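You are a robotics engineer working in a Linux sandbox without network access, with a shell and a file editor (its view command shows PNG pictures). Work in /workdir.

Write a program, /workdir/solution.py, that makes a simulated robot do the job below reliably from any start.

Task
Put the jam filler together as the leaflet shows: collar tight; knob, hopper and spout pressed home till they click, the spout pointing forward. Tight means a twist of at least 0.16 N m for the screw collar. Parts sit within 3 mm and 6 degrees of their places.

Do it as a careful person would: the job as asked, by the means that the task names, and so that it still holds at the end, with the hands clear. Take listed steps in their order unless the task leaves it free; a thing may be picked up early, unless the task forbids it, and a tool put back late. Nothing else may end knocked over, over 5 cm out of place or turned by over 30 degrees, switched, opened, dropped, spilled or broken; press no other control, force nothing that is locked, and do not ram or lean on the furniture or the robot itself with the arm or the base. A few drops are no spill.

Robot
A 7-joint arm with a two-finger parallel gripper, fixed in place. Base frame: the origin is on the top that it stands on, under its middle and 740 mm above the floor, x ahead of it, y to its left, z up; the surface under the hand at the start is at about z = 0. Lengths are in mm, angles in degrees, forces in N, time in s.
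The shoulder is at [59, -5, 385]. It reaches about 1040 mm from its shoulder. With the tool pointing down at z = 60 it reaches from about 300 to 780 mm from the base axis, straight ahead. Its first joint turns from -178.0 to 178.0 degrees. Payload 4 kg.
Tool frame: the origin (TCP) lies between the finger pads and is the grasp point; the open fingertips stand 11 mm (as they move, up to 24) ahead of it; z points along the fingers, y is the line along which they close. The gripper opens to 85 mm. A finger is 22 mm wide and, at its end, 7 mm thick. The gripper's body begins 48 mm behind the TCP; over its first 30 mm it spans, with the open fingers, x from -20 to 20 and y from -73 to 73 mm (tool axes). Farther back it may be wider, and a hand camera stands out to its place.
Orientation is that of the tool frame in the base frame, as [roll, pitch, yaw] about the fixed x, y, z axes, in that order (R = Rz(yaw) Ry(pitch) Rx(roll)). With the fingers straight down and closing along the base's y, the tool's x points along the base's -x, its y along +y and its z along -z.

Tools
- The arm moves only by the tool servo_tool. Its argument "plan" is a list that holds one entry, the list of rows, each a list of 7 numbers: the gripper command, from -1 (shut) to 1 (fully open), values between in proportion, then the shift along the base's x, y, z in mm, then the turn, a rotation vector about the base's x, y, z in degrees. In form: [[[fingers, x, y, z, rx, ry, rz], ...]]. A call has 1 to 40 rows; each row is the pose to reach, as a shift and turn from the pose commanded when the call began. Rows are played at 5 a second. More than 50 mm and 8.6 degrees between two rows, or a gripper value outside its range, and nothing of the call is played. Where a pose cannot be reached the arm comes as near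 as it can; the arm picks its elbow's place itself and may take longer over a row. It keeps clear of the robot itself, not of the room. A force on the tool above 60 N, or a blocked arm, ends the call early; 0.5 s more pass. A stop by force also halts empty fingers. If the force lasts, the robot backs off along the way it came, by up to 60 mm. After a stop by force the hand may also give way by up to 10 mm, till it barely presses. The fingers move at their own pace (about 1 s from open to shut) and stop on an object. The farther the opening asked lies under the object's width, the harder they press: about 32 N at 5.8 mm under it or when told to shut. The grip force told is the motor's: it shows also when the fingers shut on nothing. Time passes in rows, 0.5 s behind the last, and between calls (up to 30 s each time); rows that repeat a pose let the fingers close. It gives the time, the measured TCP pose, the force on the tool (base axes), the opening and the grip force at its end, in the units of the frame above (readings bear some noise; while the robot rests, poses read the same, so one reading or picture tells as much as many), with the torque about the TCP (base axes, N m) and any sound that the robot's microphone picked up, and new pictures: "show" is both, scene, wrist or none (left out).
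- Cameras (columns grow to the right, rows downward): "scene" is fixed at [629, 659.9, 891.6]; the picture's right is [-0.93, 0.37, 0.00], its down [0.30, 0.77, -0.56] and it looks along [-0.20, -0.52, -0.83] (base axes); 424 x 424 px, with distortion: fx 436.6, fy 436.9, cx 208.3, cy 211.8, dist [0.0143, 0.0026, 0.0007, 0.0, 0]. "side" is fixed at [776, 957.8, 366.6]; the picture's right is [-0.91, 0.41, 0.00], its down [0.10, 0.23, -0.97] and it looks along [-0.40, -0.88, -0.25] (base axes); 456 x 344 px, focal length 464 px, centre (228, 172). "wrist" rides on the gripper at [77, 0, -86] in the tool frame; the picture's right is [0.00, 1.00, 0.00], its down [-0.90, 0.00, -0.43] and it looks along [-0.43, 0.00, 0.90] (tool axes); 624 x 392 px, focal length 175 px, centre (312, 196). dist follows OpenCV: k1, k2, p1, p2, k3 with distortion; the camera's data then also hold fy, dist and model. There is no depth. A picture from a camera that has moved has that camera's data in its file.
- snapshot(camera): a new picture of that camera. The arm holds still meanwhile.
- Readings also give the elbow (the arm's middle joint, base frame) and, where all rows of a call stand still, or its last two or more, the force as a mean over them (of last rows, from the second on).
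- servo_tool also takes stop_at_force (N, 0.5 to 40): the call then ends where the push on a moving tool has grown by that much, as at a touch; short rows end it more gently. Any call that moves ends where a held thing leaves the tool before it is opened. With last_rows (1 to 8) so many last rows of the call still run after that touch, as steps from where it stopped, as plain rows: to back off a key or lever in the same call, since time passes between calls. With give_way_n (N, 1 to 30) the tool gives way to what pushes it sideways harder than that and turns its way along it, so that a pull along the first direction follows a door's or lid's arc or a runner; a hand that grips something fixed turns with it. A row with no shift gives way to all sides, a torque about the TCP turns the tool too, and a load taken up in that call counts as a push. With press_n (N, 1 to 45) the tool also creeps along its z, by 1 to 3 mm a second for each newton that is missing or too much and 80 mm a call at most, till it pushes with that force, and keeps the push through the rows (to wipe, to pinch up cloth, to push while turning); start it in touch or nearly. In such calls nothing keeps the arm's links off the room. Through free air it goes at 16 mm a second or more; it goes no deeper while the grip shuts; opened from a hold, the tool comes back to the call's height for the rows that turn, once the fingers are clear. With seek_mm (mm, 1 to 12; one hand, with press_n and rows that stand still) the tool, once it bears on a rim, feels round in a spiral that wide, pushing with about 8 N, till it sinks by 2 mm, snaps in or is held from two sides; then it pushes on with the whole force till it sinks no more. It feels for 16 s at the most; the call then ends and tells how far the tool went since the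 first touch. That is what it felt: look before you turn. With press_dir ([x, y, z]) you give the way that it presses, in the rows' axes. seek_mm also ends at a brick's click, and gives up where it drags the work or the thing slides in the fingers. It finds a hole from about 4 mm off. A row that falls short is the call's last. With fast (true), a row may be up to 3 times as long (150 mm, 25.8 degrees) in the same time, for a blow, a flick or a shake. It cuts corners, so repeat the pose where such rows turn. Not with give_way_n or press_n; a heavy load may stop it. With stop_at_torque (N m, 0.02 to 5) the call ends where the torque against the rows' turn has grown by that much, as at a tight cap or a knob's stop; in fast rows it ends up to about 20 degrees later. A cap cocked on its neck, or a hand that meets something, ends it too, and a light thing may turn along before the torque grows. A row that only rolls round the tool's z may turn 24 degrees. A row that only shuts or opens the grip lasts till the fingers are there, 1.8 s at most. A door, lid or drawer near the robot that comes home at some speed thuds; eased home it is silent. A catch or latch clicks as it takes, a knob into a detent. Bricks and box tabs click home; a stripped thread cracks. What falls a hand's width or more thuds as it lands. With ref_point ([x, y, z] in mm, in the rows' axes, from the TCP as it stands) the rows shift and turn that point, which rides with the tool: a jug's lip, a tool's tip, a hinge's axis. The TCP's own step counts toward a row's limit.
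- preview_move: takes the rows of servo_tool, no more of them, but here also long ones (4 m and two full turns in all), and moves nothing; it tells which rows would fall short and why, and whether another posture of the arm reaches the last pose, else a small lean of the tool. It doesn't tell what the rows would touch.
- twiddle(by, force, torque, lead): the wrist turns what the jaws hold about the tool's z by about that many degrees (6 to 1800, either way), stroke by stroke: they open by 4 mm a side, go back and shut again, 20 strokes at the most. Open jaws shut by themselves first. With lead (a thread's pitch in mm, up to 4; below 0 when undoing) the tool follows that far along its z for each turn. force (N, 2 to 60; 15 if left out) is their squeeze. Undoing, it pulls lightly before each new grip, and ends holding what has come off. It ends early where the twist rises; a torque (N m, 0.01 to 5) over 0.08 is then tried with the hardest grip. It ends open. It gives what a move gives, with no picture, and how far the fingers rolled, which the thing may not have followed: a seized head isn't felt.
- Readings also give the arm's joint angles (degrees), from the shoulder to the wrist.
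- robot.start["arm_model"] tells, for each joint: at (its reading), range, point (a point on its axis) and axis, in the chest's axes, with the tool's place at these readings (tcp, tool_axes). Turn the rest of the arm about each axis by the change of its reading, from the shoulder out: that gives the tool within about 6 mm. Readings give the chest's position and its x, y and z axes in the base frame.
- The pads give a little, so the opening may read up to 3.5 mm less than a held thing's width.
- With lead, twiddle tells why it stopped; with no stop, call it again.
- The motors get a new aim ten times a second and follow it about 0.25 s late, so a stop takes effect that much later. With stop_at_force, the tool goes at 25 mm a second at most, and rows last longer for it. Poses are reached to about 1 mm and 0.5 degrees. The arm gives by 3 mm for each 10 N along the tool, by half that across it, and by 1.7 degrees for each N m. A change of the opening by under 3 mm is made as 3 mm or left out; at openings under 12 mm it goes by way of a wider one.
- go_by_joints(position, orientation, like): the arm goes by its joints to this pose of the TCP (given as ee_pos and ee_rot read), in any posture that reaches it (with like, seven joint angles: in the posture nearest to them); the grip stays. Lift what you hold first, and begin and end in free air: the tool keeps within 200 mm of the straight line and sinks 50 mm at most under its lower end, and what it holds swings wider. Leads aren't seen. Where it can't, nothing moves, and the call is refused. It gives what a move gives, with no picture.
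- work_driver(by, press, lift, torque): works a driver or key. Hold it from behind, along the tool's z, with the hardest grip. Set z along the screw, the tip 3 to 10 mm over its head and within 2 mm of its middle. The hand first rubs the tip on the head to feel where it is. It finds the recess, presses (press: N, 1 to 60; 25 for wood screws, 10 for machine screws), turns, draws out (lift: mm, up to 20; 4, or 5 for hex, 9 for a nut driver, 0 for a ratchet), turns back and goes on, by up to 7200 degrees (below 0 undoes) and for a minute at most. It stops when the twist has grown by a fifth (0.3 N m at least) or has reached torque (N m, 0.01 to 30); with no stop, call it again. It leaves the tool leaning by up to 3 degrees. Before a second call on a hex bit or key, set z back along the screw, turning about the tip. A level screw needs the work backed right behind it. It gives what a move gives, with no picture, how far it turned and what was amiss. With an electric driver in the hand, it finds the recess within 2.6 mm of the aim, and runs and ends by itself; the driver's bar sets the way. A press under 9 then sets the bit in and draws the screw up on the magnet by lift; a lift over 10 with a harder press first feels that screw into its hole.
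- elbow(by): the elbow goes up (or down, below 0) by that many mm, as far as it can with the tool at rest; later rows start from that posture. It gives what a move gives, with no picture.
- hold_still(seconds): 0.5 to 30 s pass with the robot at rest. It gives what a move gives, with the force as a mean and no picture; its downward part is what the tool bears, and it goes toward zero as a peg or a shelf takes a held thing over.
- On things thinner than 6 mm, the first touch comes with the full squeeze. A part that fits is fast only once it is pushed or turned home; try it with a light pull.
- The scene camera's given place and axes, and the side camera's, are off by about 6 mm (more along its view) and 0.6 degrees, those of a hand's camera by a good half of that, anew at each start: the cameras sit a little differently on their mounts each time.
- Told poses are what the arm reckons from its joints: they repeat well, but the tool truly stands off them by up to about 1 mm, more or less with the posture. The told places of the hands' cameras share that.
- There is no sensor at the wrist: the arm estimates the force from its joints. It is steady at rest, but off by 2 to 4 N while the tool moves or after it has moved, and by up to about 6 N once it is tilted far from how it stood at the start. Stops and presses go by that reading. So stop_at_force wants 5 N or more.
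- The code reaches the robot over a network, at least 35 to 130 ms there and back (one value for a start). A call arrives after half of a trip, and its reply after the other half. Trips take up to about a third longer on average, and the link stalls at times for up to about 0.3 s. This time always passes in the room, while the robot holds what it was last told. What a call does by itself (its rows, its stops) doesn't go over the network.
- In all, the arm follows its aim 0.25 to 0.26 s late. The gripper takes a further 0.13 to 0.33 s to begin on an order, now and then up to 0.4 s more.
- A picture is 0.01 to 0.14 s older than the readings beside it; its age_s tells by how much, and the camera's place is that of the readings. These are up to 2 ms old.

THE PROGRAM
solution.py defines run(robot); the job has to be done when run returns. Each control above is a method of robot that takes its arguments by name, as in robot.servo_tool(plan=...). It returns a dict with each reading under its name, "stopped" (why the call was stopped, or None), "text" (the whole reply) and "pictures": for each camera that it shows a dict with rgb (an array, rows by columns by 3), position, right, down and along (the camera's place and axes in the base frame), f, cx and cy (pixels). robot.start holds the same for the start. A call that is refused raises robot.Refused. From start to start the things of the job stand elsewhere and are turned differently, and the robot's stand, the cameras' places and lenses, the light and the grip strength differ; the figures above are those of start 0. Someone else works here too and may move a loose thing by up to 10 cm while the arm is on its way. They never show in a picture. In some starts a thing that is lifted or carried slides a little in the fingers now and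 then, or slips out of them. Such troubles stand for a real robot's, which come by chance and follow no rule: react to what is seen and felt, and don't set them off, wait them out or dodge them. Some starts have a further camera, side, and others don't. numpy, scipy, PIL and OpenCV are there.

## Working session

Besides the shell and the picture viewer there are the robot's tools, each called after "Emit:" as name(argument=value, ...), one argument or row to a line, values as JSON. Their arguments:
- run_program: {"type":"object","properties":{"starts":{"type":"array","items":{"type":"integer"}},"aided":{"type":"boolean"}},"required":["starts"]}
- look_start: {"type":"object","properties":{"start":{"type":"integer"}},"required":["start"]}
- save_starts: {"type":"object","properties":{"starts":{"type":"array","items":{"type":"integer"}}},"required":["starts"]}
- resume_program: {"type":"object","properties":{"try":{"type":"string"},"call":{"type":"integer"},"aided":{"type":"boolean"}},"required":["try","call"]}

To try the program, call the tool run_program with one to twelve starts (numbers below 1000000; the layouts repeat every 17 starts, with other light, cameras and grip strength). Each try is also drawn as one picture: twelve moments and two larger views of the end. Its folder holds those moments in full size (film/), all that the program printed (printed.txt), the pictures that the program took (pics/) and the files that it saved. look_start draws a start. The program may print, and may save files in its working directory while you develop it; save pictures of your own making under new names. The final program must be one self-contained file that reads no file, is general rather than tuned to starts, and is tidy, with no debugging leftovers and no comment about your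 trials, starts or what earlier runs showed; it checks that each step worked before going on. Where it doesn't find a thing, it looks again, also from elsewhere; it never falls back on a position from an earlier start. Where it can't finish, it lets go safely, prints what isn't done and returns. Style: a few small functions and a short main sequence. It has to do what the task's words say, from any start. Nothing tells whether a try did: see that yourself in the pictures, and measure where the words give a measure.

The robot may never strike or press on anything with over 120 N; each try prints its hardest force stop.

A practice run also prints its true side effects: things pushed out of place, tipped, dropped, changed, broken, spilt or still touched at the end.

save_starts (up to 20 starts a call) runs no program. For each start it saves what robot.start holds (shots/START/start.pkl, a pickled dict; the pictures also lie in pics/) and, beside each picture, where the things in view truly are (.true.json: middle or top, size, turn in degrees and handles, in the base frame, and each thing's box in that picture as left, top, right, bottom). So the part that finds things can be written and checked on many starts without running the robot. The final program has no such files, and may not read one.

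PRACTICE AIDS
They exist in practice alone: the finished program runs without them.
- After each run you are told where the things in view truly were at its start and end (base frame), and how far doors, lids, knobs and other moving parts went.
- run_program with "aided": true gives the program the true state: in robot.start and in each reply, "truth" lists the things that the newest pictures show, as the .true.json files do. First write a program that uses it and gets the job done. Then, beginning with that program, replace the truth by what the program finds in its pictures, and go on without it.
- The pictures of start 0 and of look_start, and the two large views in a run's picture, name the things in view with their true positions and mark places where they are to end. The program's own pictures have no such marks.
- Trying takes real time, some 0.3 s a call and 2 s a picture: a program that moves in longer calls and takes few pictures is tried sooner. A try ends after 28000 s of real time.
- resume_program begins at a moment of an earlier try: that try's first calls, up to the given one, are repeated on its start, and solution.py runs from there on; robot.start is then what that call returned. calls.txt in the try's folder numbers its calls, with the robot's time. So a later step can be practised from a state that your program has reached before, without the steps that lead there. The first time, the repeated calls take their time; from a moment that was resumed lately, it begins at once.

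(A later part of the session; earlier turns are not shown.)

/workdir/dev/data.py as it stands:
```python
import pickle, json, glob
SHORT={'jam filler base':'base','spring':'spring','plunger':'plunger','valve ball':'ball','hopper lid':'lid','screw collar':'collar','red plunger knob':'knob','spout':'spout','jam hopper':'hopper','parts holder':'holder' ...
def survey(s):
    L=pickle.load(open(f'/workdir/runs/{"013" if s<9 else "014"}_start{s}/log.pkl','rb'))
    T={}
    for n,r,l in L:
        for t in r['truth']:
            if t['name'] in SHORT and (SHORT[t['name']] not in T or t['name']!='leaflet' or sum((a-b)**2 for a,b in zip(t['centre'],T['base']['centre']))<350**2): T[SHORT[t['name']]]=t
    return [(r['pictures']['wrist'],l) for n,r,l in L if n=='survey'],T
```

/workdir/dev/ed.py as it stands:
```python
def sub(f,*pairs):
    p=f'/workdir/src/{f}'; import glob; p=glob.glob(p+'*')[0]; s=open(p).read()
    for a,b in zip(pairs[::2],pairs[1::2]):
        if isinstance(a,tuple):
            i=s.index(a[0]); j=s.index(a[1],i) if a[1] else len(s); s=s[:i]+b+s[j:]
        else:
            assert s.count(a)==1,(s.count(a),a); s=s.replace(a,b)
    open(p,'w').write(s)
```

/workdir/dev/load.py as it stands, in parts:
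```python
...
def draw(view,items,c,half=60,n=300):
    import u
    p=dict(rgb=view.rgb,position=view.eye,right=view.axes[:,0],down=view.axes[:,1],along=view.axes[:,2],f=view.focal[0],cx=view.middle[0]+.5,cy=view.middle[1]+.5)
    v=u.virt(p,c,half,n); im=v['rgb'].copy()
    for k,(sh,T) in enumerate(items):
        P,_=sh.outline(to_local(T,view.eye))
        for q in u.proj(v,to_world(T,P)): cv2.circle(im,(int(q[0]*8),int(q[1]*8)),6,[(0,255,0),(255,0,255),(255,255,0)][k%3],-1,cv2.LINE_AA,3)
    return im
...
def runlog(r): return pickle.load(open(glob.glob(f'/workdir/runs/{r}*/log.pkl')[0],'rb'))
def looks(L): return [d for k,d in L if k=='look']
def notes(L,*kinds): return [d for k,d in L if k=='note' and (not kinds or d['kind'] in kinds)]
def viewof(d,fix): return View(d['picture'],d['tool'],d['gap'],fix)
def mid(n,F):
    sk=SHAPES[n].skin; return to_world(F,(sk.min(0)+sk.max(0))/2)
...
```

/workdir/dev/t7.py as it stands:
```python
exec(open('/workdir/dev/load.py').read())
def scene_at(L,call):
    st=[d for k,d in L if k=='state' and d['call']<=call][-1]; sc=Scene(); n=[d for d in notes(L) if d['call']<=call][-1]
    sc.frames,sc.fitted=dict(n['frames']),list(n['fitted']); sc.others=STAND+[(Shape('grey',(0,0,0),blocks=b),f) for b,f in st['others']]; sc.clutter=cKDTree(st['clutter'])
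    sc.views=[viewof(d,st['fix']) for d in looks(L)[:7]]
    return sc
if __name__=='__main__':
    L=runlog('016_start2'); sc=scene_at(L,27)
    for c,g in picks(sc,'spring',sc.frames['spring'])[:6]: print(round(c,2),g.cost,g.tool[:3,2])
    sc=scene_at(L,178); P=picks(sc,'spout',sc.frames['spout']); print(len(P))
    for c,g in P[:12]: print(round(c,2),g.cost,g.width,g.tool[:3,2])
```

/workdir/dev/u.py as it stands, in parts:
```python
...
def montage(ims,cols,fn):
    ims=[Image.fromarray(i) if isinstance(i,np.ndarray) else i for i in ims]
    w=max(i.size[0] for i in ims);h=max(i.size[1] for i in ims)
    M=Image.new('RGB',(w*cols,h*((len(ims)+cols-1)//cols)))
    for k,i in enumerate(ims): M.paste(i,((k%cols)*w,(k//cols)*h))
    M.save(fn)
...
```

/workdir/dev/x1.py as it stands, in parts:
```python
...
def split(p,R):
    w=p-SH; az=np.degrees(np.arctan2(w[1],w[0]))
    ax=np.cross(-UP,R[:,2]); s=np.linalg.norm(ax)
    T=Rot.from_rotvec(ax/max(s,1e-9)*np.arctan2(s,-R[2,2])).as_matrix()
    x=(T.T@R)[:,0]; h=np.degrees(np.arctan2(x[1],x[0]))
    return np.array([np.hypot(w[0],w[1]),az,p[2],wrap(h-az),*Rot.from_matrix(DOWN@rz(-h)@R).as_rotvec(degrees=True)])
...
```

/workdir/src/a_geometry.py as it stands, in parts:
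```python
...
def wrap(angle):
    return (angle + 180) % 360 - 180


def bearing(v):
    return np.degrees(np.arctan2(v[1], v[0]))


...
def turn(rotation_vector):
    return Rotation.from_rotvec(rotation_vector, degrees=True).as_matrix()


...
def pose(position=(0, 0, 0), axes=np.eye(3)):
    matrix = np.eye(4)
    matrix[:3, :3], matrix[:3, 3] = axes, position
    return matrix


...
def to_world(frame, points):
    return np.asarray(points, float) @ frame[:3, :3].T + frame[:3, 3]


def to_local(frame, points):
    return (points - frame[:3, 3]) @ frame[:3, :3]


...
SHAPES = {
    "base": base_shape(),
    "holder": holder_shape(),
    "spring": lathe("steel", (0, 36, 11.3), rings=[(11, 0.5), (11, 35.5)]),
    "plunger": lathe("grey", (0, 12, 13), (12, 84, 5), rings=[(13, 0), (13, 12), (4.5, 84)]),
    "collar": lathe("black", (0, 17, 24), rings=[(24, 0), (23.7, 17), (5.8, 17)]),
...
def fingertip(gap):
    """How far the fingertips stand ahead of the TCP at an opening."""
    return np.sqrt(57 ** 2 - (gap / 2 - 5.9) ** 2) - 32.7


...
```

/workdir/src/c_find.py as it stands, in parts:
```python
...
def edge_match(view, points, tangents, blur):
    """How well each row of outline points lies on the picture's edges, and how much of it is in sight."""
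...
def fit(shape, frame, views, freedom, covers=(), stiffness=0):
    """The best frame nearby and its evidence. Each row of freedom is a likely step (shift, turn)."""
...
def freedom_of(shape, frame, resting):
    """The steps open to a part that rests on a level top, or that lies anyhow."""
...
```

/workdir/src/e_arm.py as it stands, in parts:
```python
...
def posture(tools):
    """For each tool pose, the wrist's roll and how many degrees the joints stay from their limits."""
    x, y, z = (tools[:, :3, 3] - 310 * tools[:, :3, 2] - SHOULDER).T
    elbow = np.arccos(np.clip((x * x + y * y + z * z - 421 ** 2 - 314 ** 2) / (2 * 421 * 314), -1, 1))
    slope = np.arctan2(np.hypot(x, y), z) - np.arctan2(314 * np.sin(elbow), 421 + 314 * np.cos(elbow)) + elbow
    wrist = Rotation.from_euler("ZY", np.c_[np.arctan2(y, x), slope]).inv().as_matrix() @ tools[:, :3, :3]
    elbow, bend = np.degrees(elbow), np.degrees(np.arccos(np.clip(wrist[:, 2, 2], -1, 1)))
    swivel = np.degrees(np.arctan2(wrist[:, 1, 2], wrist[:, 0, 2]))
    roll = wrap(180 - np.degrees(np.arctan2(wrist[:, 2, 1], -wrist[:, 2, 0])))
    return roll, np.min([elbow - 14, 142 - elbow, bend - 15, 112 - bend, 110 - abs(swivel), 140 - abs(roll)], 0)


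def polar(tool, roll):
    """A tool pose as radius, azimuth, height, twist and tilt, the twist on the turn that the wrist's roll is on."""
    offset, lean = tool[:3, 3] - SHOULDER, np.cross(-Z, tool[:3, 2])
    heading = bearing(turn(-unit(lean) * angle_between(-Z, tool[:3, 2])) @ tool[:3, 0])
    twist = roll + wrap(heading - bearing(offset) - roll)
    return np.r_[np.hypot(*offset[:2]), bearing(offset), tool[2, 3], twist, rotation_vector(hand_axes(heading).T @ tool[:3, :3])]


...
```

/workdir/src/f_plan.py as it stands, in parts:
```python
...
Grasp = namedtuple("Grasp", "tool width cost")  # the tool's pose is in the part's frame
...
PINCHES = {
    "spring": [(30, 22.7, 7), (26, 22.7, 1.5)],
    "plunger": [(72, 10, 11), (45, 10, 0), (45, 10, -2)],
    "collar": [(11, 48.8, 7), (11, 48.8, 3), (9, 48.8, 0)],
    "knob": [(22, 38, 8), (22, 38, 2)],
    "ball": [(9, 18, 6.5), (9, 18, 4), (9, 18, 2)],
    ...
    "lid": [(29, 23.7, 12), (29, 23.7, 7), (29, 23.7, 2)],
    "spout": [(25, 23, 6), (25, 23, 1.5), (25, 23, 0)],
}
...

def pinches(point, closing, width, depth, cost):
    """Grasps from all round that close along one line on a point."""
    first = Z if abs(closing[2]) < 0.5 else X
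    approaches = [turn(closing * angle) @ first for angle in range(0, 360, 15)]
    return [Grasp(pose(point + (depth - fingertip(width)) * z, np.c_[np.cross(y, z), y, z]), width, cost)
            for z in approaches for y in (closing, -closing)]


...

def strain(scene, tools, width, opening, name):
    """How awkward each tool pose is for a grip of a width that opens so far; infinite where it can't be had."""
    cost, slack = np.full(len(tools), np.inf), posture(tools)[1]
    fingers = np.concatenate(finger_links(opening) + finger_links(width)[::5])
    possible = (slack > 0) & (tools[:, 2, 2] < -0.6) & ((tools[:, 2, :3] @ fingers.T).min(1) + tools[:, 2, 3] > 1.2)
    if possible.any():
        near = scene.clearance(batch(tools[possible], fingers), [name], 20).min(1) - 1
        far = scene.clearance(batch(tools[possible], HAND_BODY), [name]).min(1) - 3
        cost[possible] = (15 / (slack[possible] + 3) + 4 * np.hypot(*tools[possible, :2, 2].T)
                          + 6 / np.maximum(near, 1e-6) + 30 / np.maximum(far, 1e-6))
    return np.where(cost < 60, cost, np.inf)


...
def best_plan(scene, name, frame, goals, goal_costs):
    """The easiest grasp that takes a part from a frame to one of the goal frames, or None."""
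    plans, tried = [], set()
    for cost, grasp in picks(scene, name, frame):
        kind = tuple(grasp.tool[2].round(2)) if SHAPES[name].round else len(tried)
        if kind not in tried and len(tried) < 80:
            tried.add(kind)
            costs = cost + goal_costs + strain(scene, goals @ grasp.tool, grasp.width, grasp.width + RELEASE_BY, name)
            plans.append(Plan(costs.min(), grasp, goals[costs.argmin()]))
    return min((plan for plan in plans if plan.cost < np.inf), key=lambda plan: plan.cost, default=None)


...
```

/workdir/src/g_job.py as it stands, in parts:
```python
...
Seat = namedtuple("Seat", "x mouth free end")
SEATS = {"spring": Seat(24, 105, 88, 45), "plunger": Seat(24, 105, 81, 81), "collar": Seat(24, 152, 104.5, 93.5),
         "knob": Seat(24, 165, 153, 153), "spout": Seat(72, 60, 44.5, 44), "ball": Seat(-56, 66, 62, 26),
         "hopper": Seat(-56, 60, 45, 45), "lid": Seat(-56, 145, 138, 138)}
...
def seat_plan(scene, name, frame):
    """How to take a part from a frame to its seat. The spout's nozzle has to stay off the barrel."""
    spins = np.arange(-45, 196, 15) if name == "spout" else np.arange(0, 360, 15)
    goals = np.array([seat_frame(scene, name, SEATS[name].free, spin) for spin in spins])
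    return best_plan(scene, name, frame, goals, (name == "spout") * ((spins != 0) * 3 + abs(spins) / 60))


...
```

```bash
cd /workdir && python - <<'E'
exec(open('/workdir/dev/ed.py').read())
sub('e_',('    elbow, bend = np.degrees','def polar'),'''    elbow, bend = np.degrees(elbow), np.degrees(np.arccos(np.clip(wrist[:, 2, 2], -1, 1)))
    swivel = np.degrees(np.arctan2(wrist[:, 1, 2], wrist[:, 0, 2]))
    back, straight = 180 * (abs(swivel) > 100), np.clip(1 - bend / 25, 0, 1)
    swivel = wrap(swivel + back)
    roll = wrap(180 + back - np.degrees(np.arctan2(wrist[:, 2, 1], -wrist[:, 2, 0])) - swivel * straight)
    return roll, np.min([elbow - 14, 142 - elbow, 112 - bend, 100 - abs(swivel) + 200 * straight, 140 - abs(roll)], 0)


''')
sub('f_',('def pinches','def strain'),'''def pinches(point, closing, width, depth, cost, count=24):
    """Grasps from all round that close along one line on a point."""
    approaches = turn(np.outer(np.arange(count) * 360 / count, closing)) @ (Z if abs(closing[2]) < 0.5 else X)
    return [Grasp(pose(point + (depth - fingertip(width)) * z, np.c_[np.cross(y, z), y, z]), width, cost)
            for z in approaches for y in (closing, -closing)]


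@cache
def grasps(name):
    """The ways to hold a part. The spout is held by its hexagon or, only to be moved, lengthwise or by its nozzle."""
    found = []
    for rank, (height, width, depth) in enumerate(PINCHES[name]):
        for spin in np.arange(0, 180, 6 if name == "spout" else 15):
            closing = turn(spin * Z) @ Y
            if name == "spout":
                across = round(width * np.cos(np.radians((spin + 30) % 60 - 30)))
                found += pinches(height * Z, closing, across, depth, 0.5 * rank, 48)
            else:
                for offset in (-43, 43) if name == "hopper" else (0,):
                    found += pinches(height * Z + offset * closing, closing, width, depth, 0.5 * rank)
    for rank, depth in enumerate((4, 2, 0) if name == "spout" else ()):
        found += pinches(np.array([0, -4, 29]), Z, 58, depth + 3, 2 + rank / 2)
        found += pinches(np.array([0, -24, 54]), Z, 8, depth, 3 + rank / 2)
    return found


''','(tools[:, 2, 2] < -0.6)','(tools[:, 2, 2] < -0.55)','[(25, 23, 6), (25, 23, 1.5), (25, 23, 0)]','[(25, 23, 6), (25, 23, 1), (25, 23, -1)]',
'''        kind = tuple(grasp.tool[2].round(2)) if SHAPES[name].round else len(tried)
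        if kind not in tried and len(tried) < 80:
''','''        kind = tuple(grasp.tool[2].round(2)) if SHAPES[name].round else len(tried)
        if kind not in tried and len(tried) < 60 and (goals[:, 2, :3] @ grasp.tool[:3, 2]).min() < -0.55:
''')
sub('g_','Seat(72, 60, 44.5, 44)','Seat(72, 60, 46.5, 44)','Seat(24, 152, 104.5, 93.5)','Seat(24, 152, 99, 93.5)')
E
cat > dev/t8.py <<'E'
__name__='x'
exec(open('/workdir/dev/t7.py').read())
for r,c0,c1 in(('016_start2',27,178),('016_start10',27,170)):
    L=runlog(r)
    for n,c in(('spring',c0),('spout',c1)):
        sc=scene_at(L,c); t=time.time(); p=seat_plan(sc,n,sc.frames[n]); 
        print(n,p and (round(p.cost,2),p.grasp.cost,p.grasp.width,p.grasp.tool[:3,2],round(bearing((np.linalg.inv(sc.frames['base'])@p.goal)[:3,0]))),round(time.time()-t,1))
ims=[]
for r in ('016_start2','016_start10'):
    L=runlog(r); seen=set()
    for n in notes(L,'held'):
        if n['name'] in seen or n['name']=='spring': continue
        seen.add(n['name']); d=[d for d in looks(L) if d['call']==n['call']][0]; v=viewof(d,n['fix'])
        ims.append(draw(v,[(SHAPES[n['name']],n['before'])],mid(n['name'],n['before']),36 if n['name']!='plunger' else 50,400))
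montage(ims,3,'/workdir/v/a.png')
E
python dev/t8.py
```

```text
spring (np.float64(4.11), 0.0, 22.7, array([ 0.,  0., -1.]), -150) 0.3
spout (np.float64(11.4), 1.0, 22, array([-0.6 , -0.13, -0.79]), 0) 0.9
spring (np.float64(3.68), 0.0, 22.7, array([ 0.,  0., -1.]), 75) 0.3
spout (np.float64(11.06), 1.0, 22, array([-0.78, -0.16, -0.61]), 0) 0.3
```

View /workdir/v/a.png

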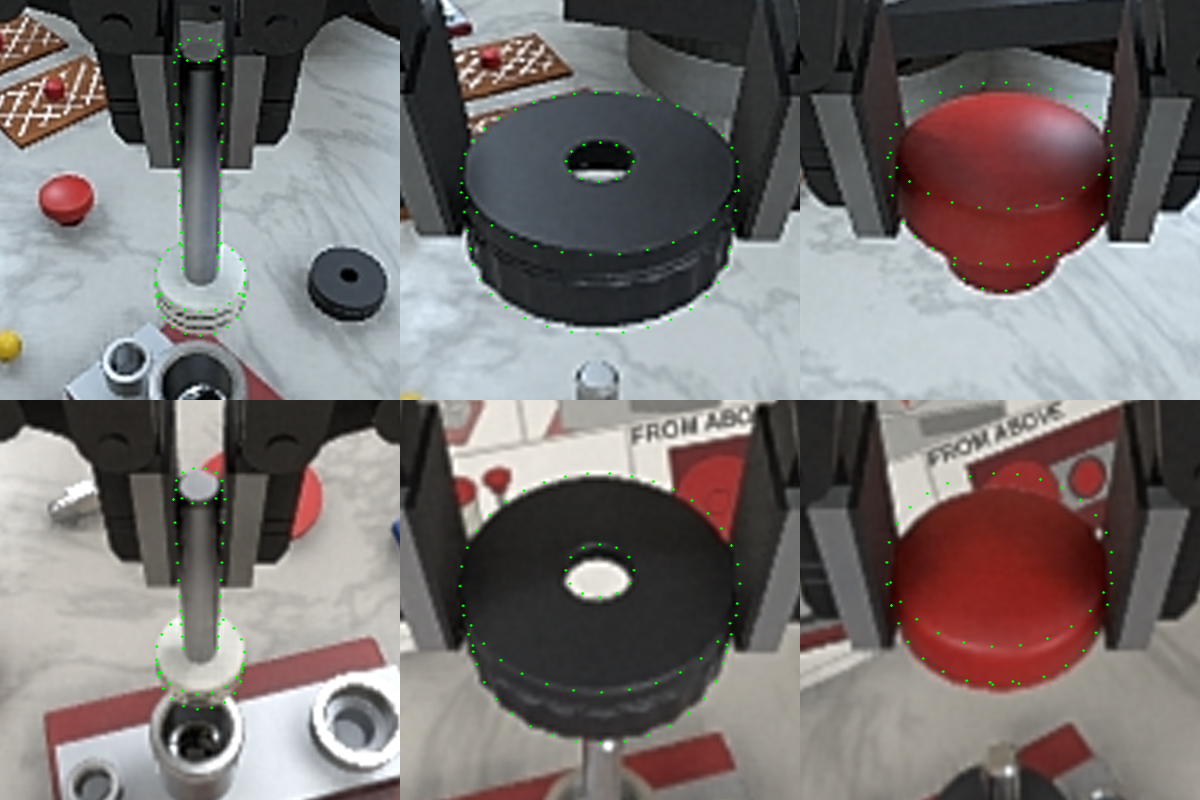

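```bash
cd /workdir && cat > dev/t9.py <<'E'
exec(open('/workdir/dev/load.py').read())
def samples(name,runs):
    out=[]
    for r in runs:
        L=runlog(r); D=looks(L); N=[n for n in notes(L) if n['name']==name]
        for n in N:
            if n['kind']=='hover' and n['value']>.2:
                k=[i for i,d in enumerate(D) if d['call']==n['call']][0]; V=[viewof(d,n['fix']) for d in D[k-2:k+1]]
                F,_=fit(SHAPES[name],n['before'],V[:1],freedom_of(SHAPES[name],n['before'],True)/2)
                out+=[(v,F) for v in V]; off=F[:3,3]-n['before'][:3,3]
        h=[n for n in N if n['kind']=='held'][:1]
        for n in h:
            d=[d for d in D if d['call']==n['call']][0]; out.append((viewof(d,n['fix']),n['before']))
    return out
def ringmap(name,S,rs,zs):
    sh=SHAPES[name]; a=np.linspace(0,2*np.pi,60,endpoint=False); u=np.c_[np.cos(a),np.sin(a),0*a]; t=np.c_[-np.sin(a),np.cos(a),0*a]
    M=np.zeros((len(zs),len(rs)))
    for v,F in S:
        P=(rs[None,:,None,None]*u+zs[:,None,None,None]*Z).reshape(-1,60,3); eye=to_local(F,v.eye)
        m,s=edge_match(v,to_world(F,P),np.broadcast_to(t@F[:3,:3].T,P.shape),0); M+=m.reshape(M.shape)
    return M/len(S)
if __name__=='__main__':
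    from scipy.ndimage import maximum_filter
    for name in sys.argv[1].split(','):
        S=samples(name,sys.argv[2].split(',')); sh=SHAPES[name]; R=sh.skin[:,0].max(); H=sh.skin[:,2].max()
        rs,zs=np.arange(3,R+3,.25),np.arange(-3,H+4,.5); M=ringmap(name,S,rs,zs)
        pk=np.argwhere((M==maximum_filter(M,5))&(M>.45*M.max())); print(name,len(S),[(float(rs[j]),float(zs[i]),round(float(M[i,j]),2)) for i,j in sorted(pk,key=lambda p:-M[tuple(p)])[:8]])
E
python dev/t9.py spring,plunger,collar,knob 016_start2,016_start10
```

```text
spring 8 [(9.75, 28.5, 0.36), (11.0, 36.0, 0.36), (10.75, 30.5, 0.36), (9.75, 31.0, 0.36), (11.5, 26.5, 0.35), (9.75, 25.0, 0.32), (9.5, 34.0, 0.32), (11.25, 20.0, 0.31)]
plunger 8 [(12.75, 12.5, 0.47), (5.5, 14.0, 0.4), (5.25, 82.0, 0.33), (3.0, 83.5, 0.31), (13.0, 0.5, 0.25), (5.25, 32.0, 0.22), (5.25, 76.0, 0.22)]
collar 8 [(5.75, 16.5, 0.6), (23.5, 17.0, 0.55), (25.25, 4.0, 0.41)]
knob 8 [(18.25, 24.5, 0.54)]
```

```bash
cd /workdir && cat build.sh && wc -l src/* && cat src/a_geometry.py
```

```text
# usage: sh build.sh final | sh build.sh dev [RESUME tuple] [UNTIL]
cd /workdir
if [ "$1" = final ]; then cat src/*.py | grep -v '^ *note(' > solution.py
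else (cat src/*.py; cat dev/hook.py; echo "RESUME=${2:-None}"; echo "UNTIL=${3:-None}"; echo "DEV_TRIES=${4:-2}") > solution.py; fi
python -c "import ast;ast.parse(open('solution.py').read())" && wc -l solution.py
  261 src/a_geometry.py
  115 src/b_vision.py
  126 src/c_find.py
   71 src/d_scene.py
  120 src/e_arm.py
  101 src/f_plan.py
  406 src/g_job.py
 1200 total
"""Puts the jam filler together: spring, plunger, collar, knob, spout, ball, hopper, lid.

Lengths are in mm, angles in degrees, forces in N. A pose is a 4 x 4 matrix.
"""
from collections import namedtuple
from copy import copy
from functools import cache, cached_property
from itertools import islice, product

import cv2
import numpy as np
from scipy.optimize import least_squares
from scipy.spatial import cKDTree
from scipy.spatial.transform import Rotation

X, Y, Z = np.eye(3)
SHOULDER = np.array([60.0, 0, 385])
CAMERA = np.array([77.0, 0, -86])  # in the tool frame


# ---------------------------------------------------------------- geometry

def unit(v):
    return v / np.maximum(np.linalg.norm(v, axis=-1, keepdims=True), 1e-9)


def wrap(angle):
    return (angle + 180) % 360 - 180


def bearing(v):
    return np.degrees(np.arctan2(v[1], v[0]))


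def angle_between(a, b):
    return np.degrees(np.arccos(np.clip(unit(a) @ unit(b), -1, 1)))


def turn(rotation_vector):
    return Rotation.from_rotvec(rotation_vector, degrees=True).as_matrix()


def rotation_vector(matrix):
    return Rotation.from_matrix(matrix).as_rotvec(degrees=True)


def pose(position=(0, 0, 0), axes=np.eye(3)):
    matrix = np.eye(4)
    matrix[:3, :3], matrix[:3, 3] = axes, position
    return matrix


def moved(frame, shift):
    return pose(frame[:3, 3] + shift, frame[:3, :3])


def to_world(frame, points):
    return np.asarray(points, float) @ frame[:3, :3].T + frame[:3, 3]


def to_local(frame, points):
    return (points - frame[:3, 3]) @ frame[:3, :3]


def spaced(a, b, step):
    """Points about step apart between a and b."""
    count = max(2, int(np.linalg.norm(b - a) / step))
    return a + np.outer((np.arange(count) + 0.5) / count, b - a)


def circle(radius, z, x=0.0, corners=None):
    """The sides of a level polygon, as pairs of points."""
    count = corners or int(np.clip(radius * 1.5, 12, 40))
    angles = np.linspace(0, 2 * np.pi, count + 1)
    radius = radius if corners else radius / np.cos(np.pi / count)
    points = np.c_[x + radius * np.sin(angles), radius * np.cos(angles), np.full(count + 1, z)]
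    return list(zip(points, points[1:]))


def rectangle(x, y, z):
    points = np.array([[x, y, z], [-x, y, z], [-x, -y, z], [x, -y, z], [x, y, z]], float)
    return list(zip(points, points[1:]))


def post(z0, z1, r0, r1=None, x=0.0):
    return np.array([x, 0.0, z0]), np.array([x, 0.0, z1]), r0, r1 or r0


def ring(axis, count):
    """Directions all round an axis."""
    return turn(np.outer(np.arange(count) * 360 / count, axis)) @ unit(np.cross(axis, [0.6, 0.5, 0.1]))


def tube(a, b, r0, r1):
    """Points all over a cone's side."""
    spokes = ring(unit(b - a), int(max(r0, r1) / 2) + 6)
    return np.concatenate([a + (b - a) * t + spokes * (r0 + (r1 - r0) * t)
                           for t in np.linspace(0, 1, int(np.linalg.norm(b - a) / 12) + 2)])


def slab(x, y, z0, z1):
    """Points along a block's level edges."""
    return np.concatenate([np.linspace(a, b, 12) for z in (z0, z1) for a, b in rectangle(x, y, z)])


def all_directions(count):
    z, angle = np.linspace(-1, 1, count + 2)[1:-1], np.arange(count) * 2.39996
    return np.c_[np.sqrt(1 - z * z) * np.cos(angle), np.sqrt(1 - z * z) * np.sin(angle), z]


DIRECTIONS = all_directions(300)


class Shape:
    """A rigid thing of cones (end, end, radius, radius) and blocks (half x, half y, z, z).

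    Its sharp edges show in pictures. Cores are cones with no outline of their own, bores are hollow cones,
    spots are where its colour shows, and its heart is the point that it is looked at by.
    """

    def __init__(self, colour, heart, cones=(), blocks=(), edges=(), cores=(), bores=(), spots=(), round=False):
        self.colour, self.heart, self.round = colour, np.array(heart, float), round
        self.cones, self.blocks, self.cores, self.bores = list(cones), list(blocks), list(cores), list(bores)
        runs = [spaced(a, b, 5) if np.linalg.norm(b - a) > 10 else [(a + b) / 2] for a, b in edges]
        self.points = np.concatenate(runs + [np.zeros((0, 3))])
        self.tangents = np.array([unit(b - a) for (a, b), run in zip(edges, runs) for _ in run]).reshape(-1, 3)
        self.spots = np.array(spots, float) if len(spots) else np.array([p for a, b, _, _ in self.cones + self.cores for p in spaced(a, b, 6)])
        self.pieces = [tube(*cone) for cone in self.cones + self.cores] + [slab(*block) for block in self.blocks]
        self.skin = np.concatenate(self.pieces)
        self.size = np.linalg.norm(self.skin - self.heart, axis=1).max()

    def distance(self, points):
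        """Signed distance of points, in the thing's own frame, from its surface."""
        parts = []
        for a, b, r0, r1 in self.bores + self.cones + self.cores:
            length = np.linalg.norm(b - a)
            along = (points - a) @ (b - a) / length
            across = np.sqrt(np.maximum(((points - a) ** 2).sum(-1) - along ** 2, 0))
            parts.append([across - r0 - (r1 - r0) * np.clip(along / length, 0, 1), abs(along - length / 2) - length / 2])
        for x, y, z0, z1 in self.blocks:
            parts.append([abs(points[..., 0]) - x, abs(points[..., 1]) - y, abs(points[..., 2] - (z0 + z1) / 2) - (z1 - z0) / 2])
        each = [np.linalg.norm(np.maximum(p, 0), axis=0) + np.minimum(np.max(p, 0), 0) for p in parts]
        return np.max([np.min(each[len(self.bores):], 0)] + [-hollow for hollow in each[:len(self.bores)]], 0)

    def outline(self, eye):
        """Points and tangents of the edges and silhouettes that face an eye."""
        points, tangents = [self.points], [self.tangents]
        for a, b, r0, r1 in self.cones:
            axis = unit(b - a)
            toward = eye - a - axis * ((eye - a) @ axis)
            slant = min(r0 / np.linalg.norm(toward), 1)
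            for side in (-1, 1):
                out = unit(toward) * slant + side * np.cross(axis, unit(toward)) * np.sqrt(1 - slant ** 2)
                seen = max(np.linalg.norm(np.cross(axis, unit(eye - a))), 0.1)
                points.append(spaced(a + r0 * out, b + r1 * out, 3 / seen))
                tangents.append(np.tile(unit(b - a + (r1 - r0) * out), (len(points[-1]), 1)))
        points, tangents = np.concatenate(points), np.concatenate(tangents)
        clear = ~self.hides(points, eye)
        return points[clear], tangents[clear]

    def hides(self, points, eye):
        steps = np.geomspace(1.5, 130, 18)[:, None, None]
        return (self.distance(points + steps * unit(eye - points)) < -0.4).any(0)

    @cached_property
    def sketches(self):
        """The outline from each of DIRECTIONS, thinned to 48 points and their tangents."""
        outlines = [np.array(self.outline(self.heart + 350 * direction)) for direction in DIRECTIONS]
        return np.array([o[:, np.linspace(0, o.shape[1] - 1, 48).round().astype(int)] for o in outlines], np.float32)


class Ball(Shape):
    def outline(self, eye):
        spokes = ring(unit(eye - self.heart), 24)
        return self.heart + self.heart[2] * spokes, np.cross(unit(eye - self.heart), spokes)


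def lathe(colour, *posts, rings, bores=()):
    """A turned part, from posts (z, z, radius[, radius]) and the rings (radius, z) that show on it."""
    return Shape(colour, (0, 0, posts[-1][1] / 2), [post(*p) for p in posts],
                 edges=[side for size in rings for side in circle(*size)], bores=[post(*b) for b in bores], round=True)


def spout_shape():
    bend = np.array([[0, 0, 33], [0, 0, 44], [0, -2.9, 51.1], [0, -10, 54], [0, -35, 54], [0, -64.5, 54]], float)
    radii = [4, 4, 4, 4, 4, 2.3]
    low, high = circle(11.55, 17, corners=6), circle(11.55, 33, corners=6)
    return Shape("steel", (0, 0, 25), [post(0, 17, 7)] + list(zip(bend, bend[1:], radii, radii[1:])), cores=[post(17, 33, 10.3)],
                 edges=circle(6.5, 0) + low + high + [(a[0], b[0]) for a, b in zip(low, high)])


def base_shape():
    mouths = [(23, 60, -56), (17, 60, -56), (18.5, 105, 24), (14.5, 105, 24), (12, 60, 72), (7.7, 60, 72)]
    return Shape("red", (0, 0, 10), [post(44, 60, 23, x=-56), post(44, 105, 18.5, x=24), post(44, 60, 12, x=72)],
                 [(100, 60, 0, 10), (90, 26.5, 10, 44)],
                 rectangle(100, 60, 0) + rectangle(100, 60, 9) + rectangle(90, 26.5, 44)
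                 + [side for mouth in mouths for side in circle(*mouth)],
                 bores=[post(26, 99, 17, x=-56), post(45, 150, 14.3, x=24), post(44, 99, 7.5, x=72)],
                 spots=[(x, y, 10) for x in range(-90, 91, 30) for y in (-50, 50)])


def holder_shape():
    return Shape("blue", (0, 0, 10), blocks=[(32, 115, 0, 10)], edges=rectangle(32, 115, 10) + rectangle(32, 115, 0),
                 spots=[(x, y, 10) for x in (-22, 22) for y in range(-100, 101, 40)])


SHAPES = {
    "base": base_shape(),
    "holder": holder_shape(),
    "spring": lathe("steel", (0, 36, 11.3), rings=[(11, 0.5), (11, 35.5)]),
    "plunger": lathe("grey", (0, 12, 13), (12, 84, 5), rings=[(13, 0), (13, 12), (4.5, 84)]),
    "collar": lathe("black", (0, 17, 24), rings=[(24, 0), (23.7, 17), (5.8, 17)]),
    "knob": lathe("red", (0, 16, 9), (16, 28, 19), rings=[(9, 0), (18.5, 16), (18.5, 27.5)]),
    "spout": spout_shape(),
    "ball": Ball("yellow", (0, 0, 9), [post(0, 9, 5, 9), post(9, 18, 9, 5)], round=True),
    "hopper": lathe("grey", (0, 24, 16), (24, 46, 17, 44.5), (46, 100, 44.5),
                    rings=[(44.5, 100), (41, 100), (44.5, 46)], bores=[(46, 150, 41)]),
    "lid": lathe("red", (0, 7, 39), (7, 11, 46), (11, 27, 8), (27, 34, 12), rings=[(45.5, 7), (45.5, 11), (12, 34)]),
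}

# The robot's pedestal, column and pole.
STAND = [(Shape("black", (0, 0, 50), blocks=[(115, 182, 0, 100)]), pose((15, 52, 0))),
         (Shape("grey", (0, 0, 260), [post(100, 430, 55)]), pose((60, 0, 0))),
         (Shape("black", (0, 0, 500), [post(100, 900, 35)]), pose((-50, 180, 0)))]


# ---------------------------------------------------------------- the hand

def fingertip(gap):
    """How far the fingertips stand ahead of the TCP at an opening."""
    return np.sqrt(57 ** 2 - (gap / 2 - 5.9) ** 2) - 32.7


def bar(start, end, thickness, half_width):
    """Points along a link that runs from start to end in the tool's y-z plane."""
    a, b = np.array([0, *start], float), np.array([0, *end], float)
    across = np.cross(X, unit(b - a)) * thickness / 2
    line = np.linspace(a, b, int(np.linalg.norm(b - a) / 9) + 2)
    return np.concatenate([line + s * across + x * half_width * X for s in (-1, 1) for x in (-1, 0, 1)])


def finger_links(gap):
    """The convex pieces of both fingers, in the tool frame."""
    y, z = gap / 2, fingertip(gap)
    pieces = [bar((y + 3.5, z), (y + 3.5, z - 37.5), 7, 11),
              bar((y + 10, z - 7), (y + 10, z - 40), 7, 8),
              bar((y + 3, z - 46), (y + 30, z - 46), 13, 13.5),
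              bar((y + 7, z - 46), (13, -84), 12, 19.5),
              bar((y + 25, z - 46), (56 + gap / 8, -84), 13, 13.5)]
    return pieces + [piece * [1, -1, 1] for piece in pieces]


def hand_body():
    """Points on the palm, the wrist and the cameras, in the tool frame."""
    rings = [side[0] for z in range(-80, -340, -28) for side in circle(42 if z > -200 else 50, z, corners=10)]
    boxes = [bar((-30, -63), (30, -63), 30, 20), bar((-18, -95), (18, -95), 36, 21) + 83 * X,
             bar((-18, -100), (18, -100), 40, 9) - 44 * X, bar((-48, -148), (48, -148), 36, 28) + 68 * X]
    return np.concatenate([rings] + boxes)


HAND_BODY = hand_body()
```

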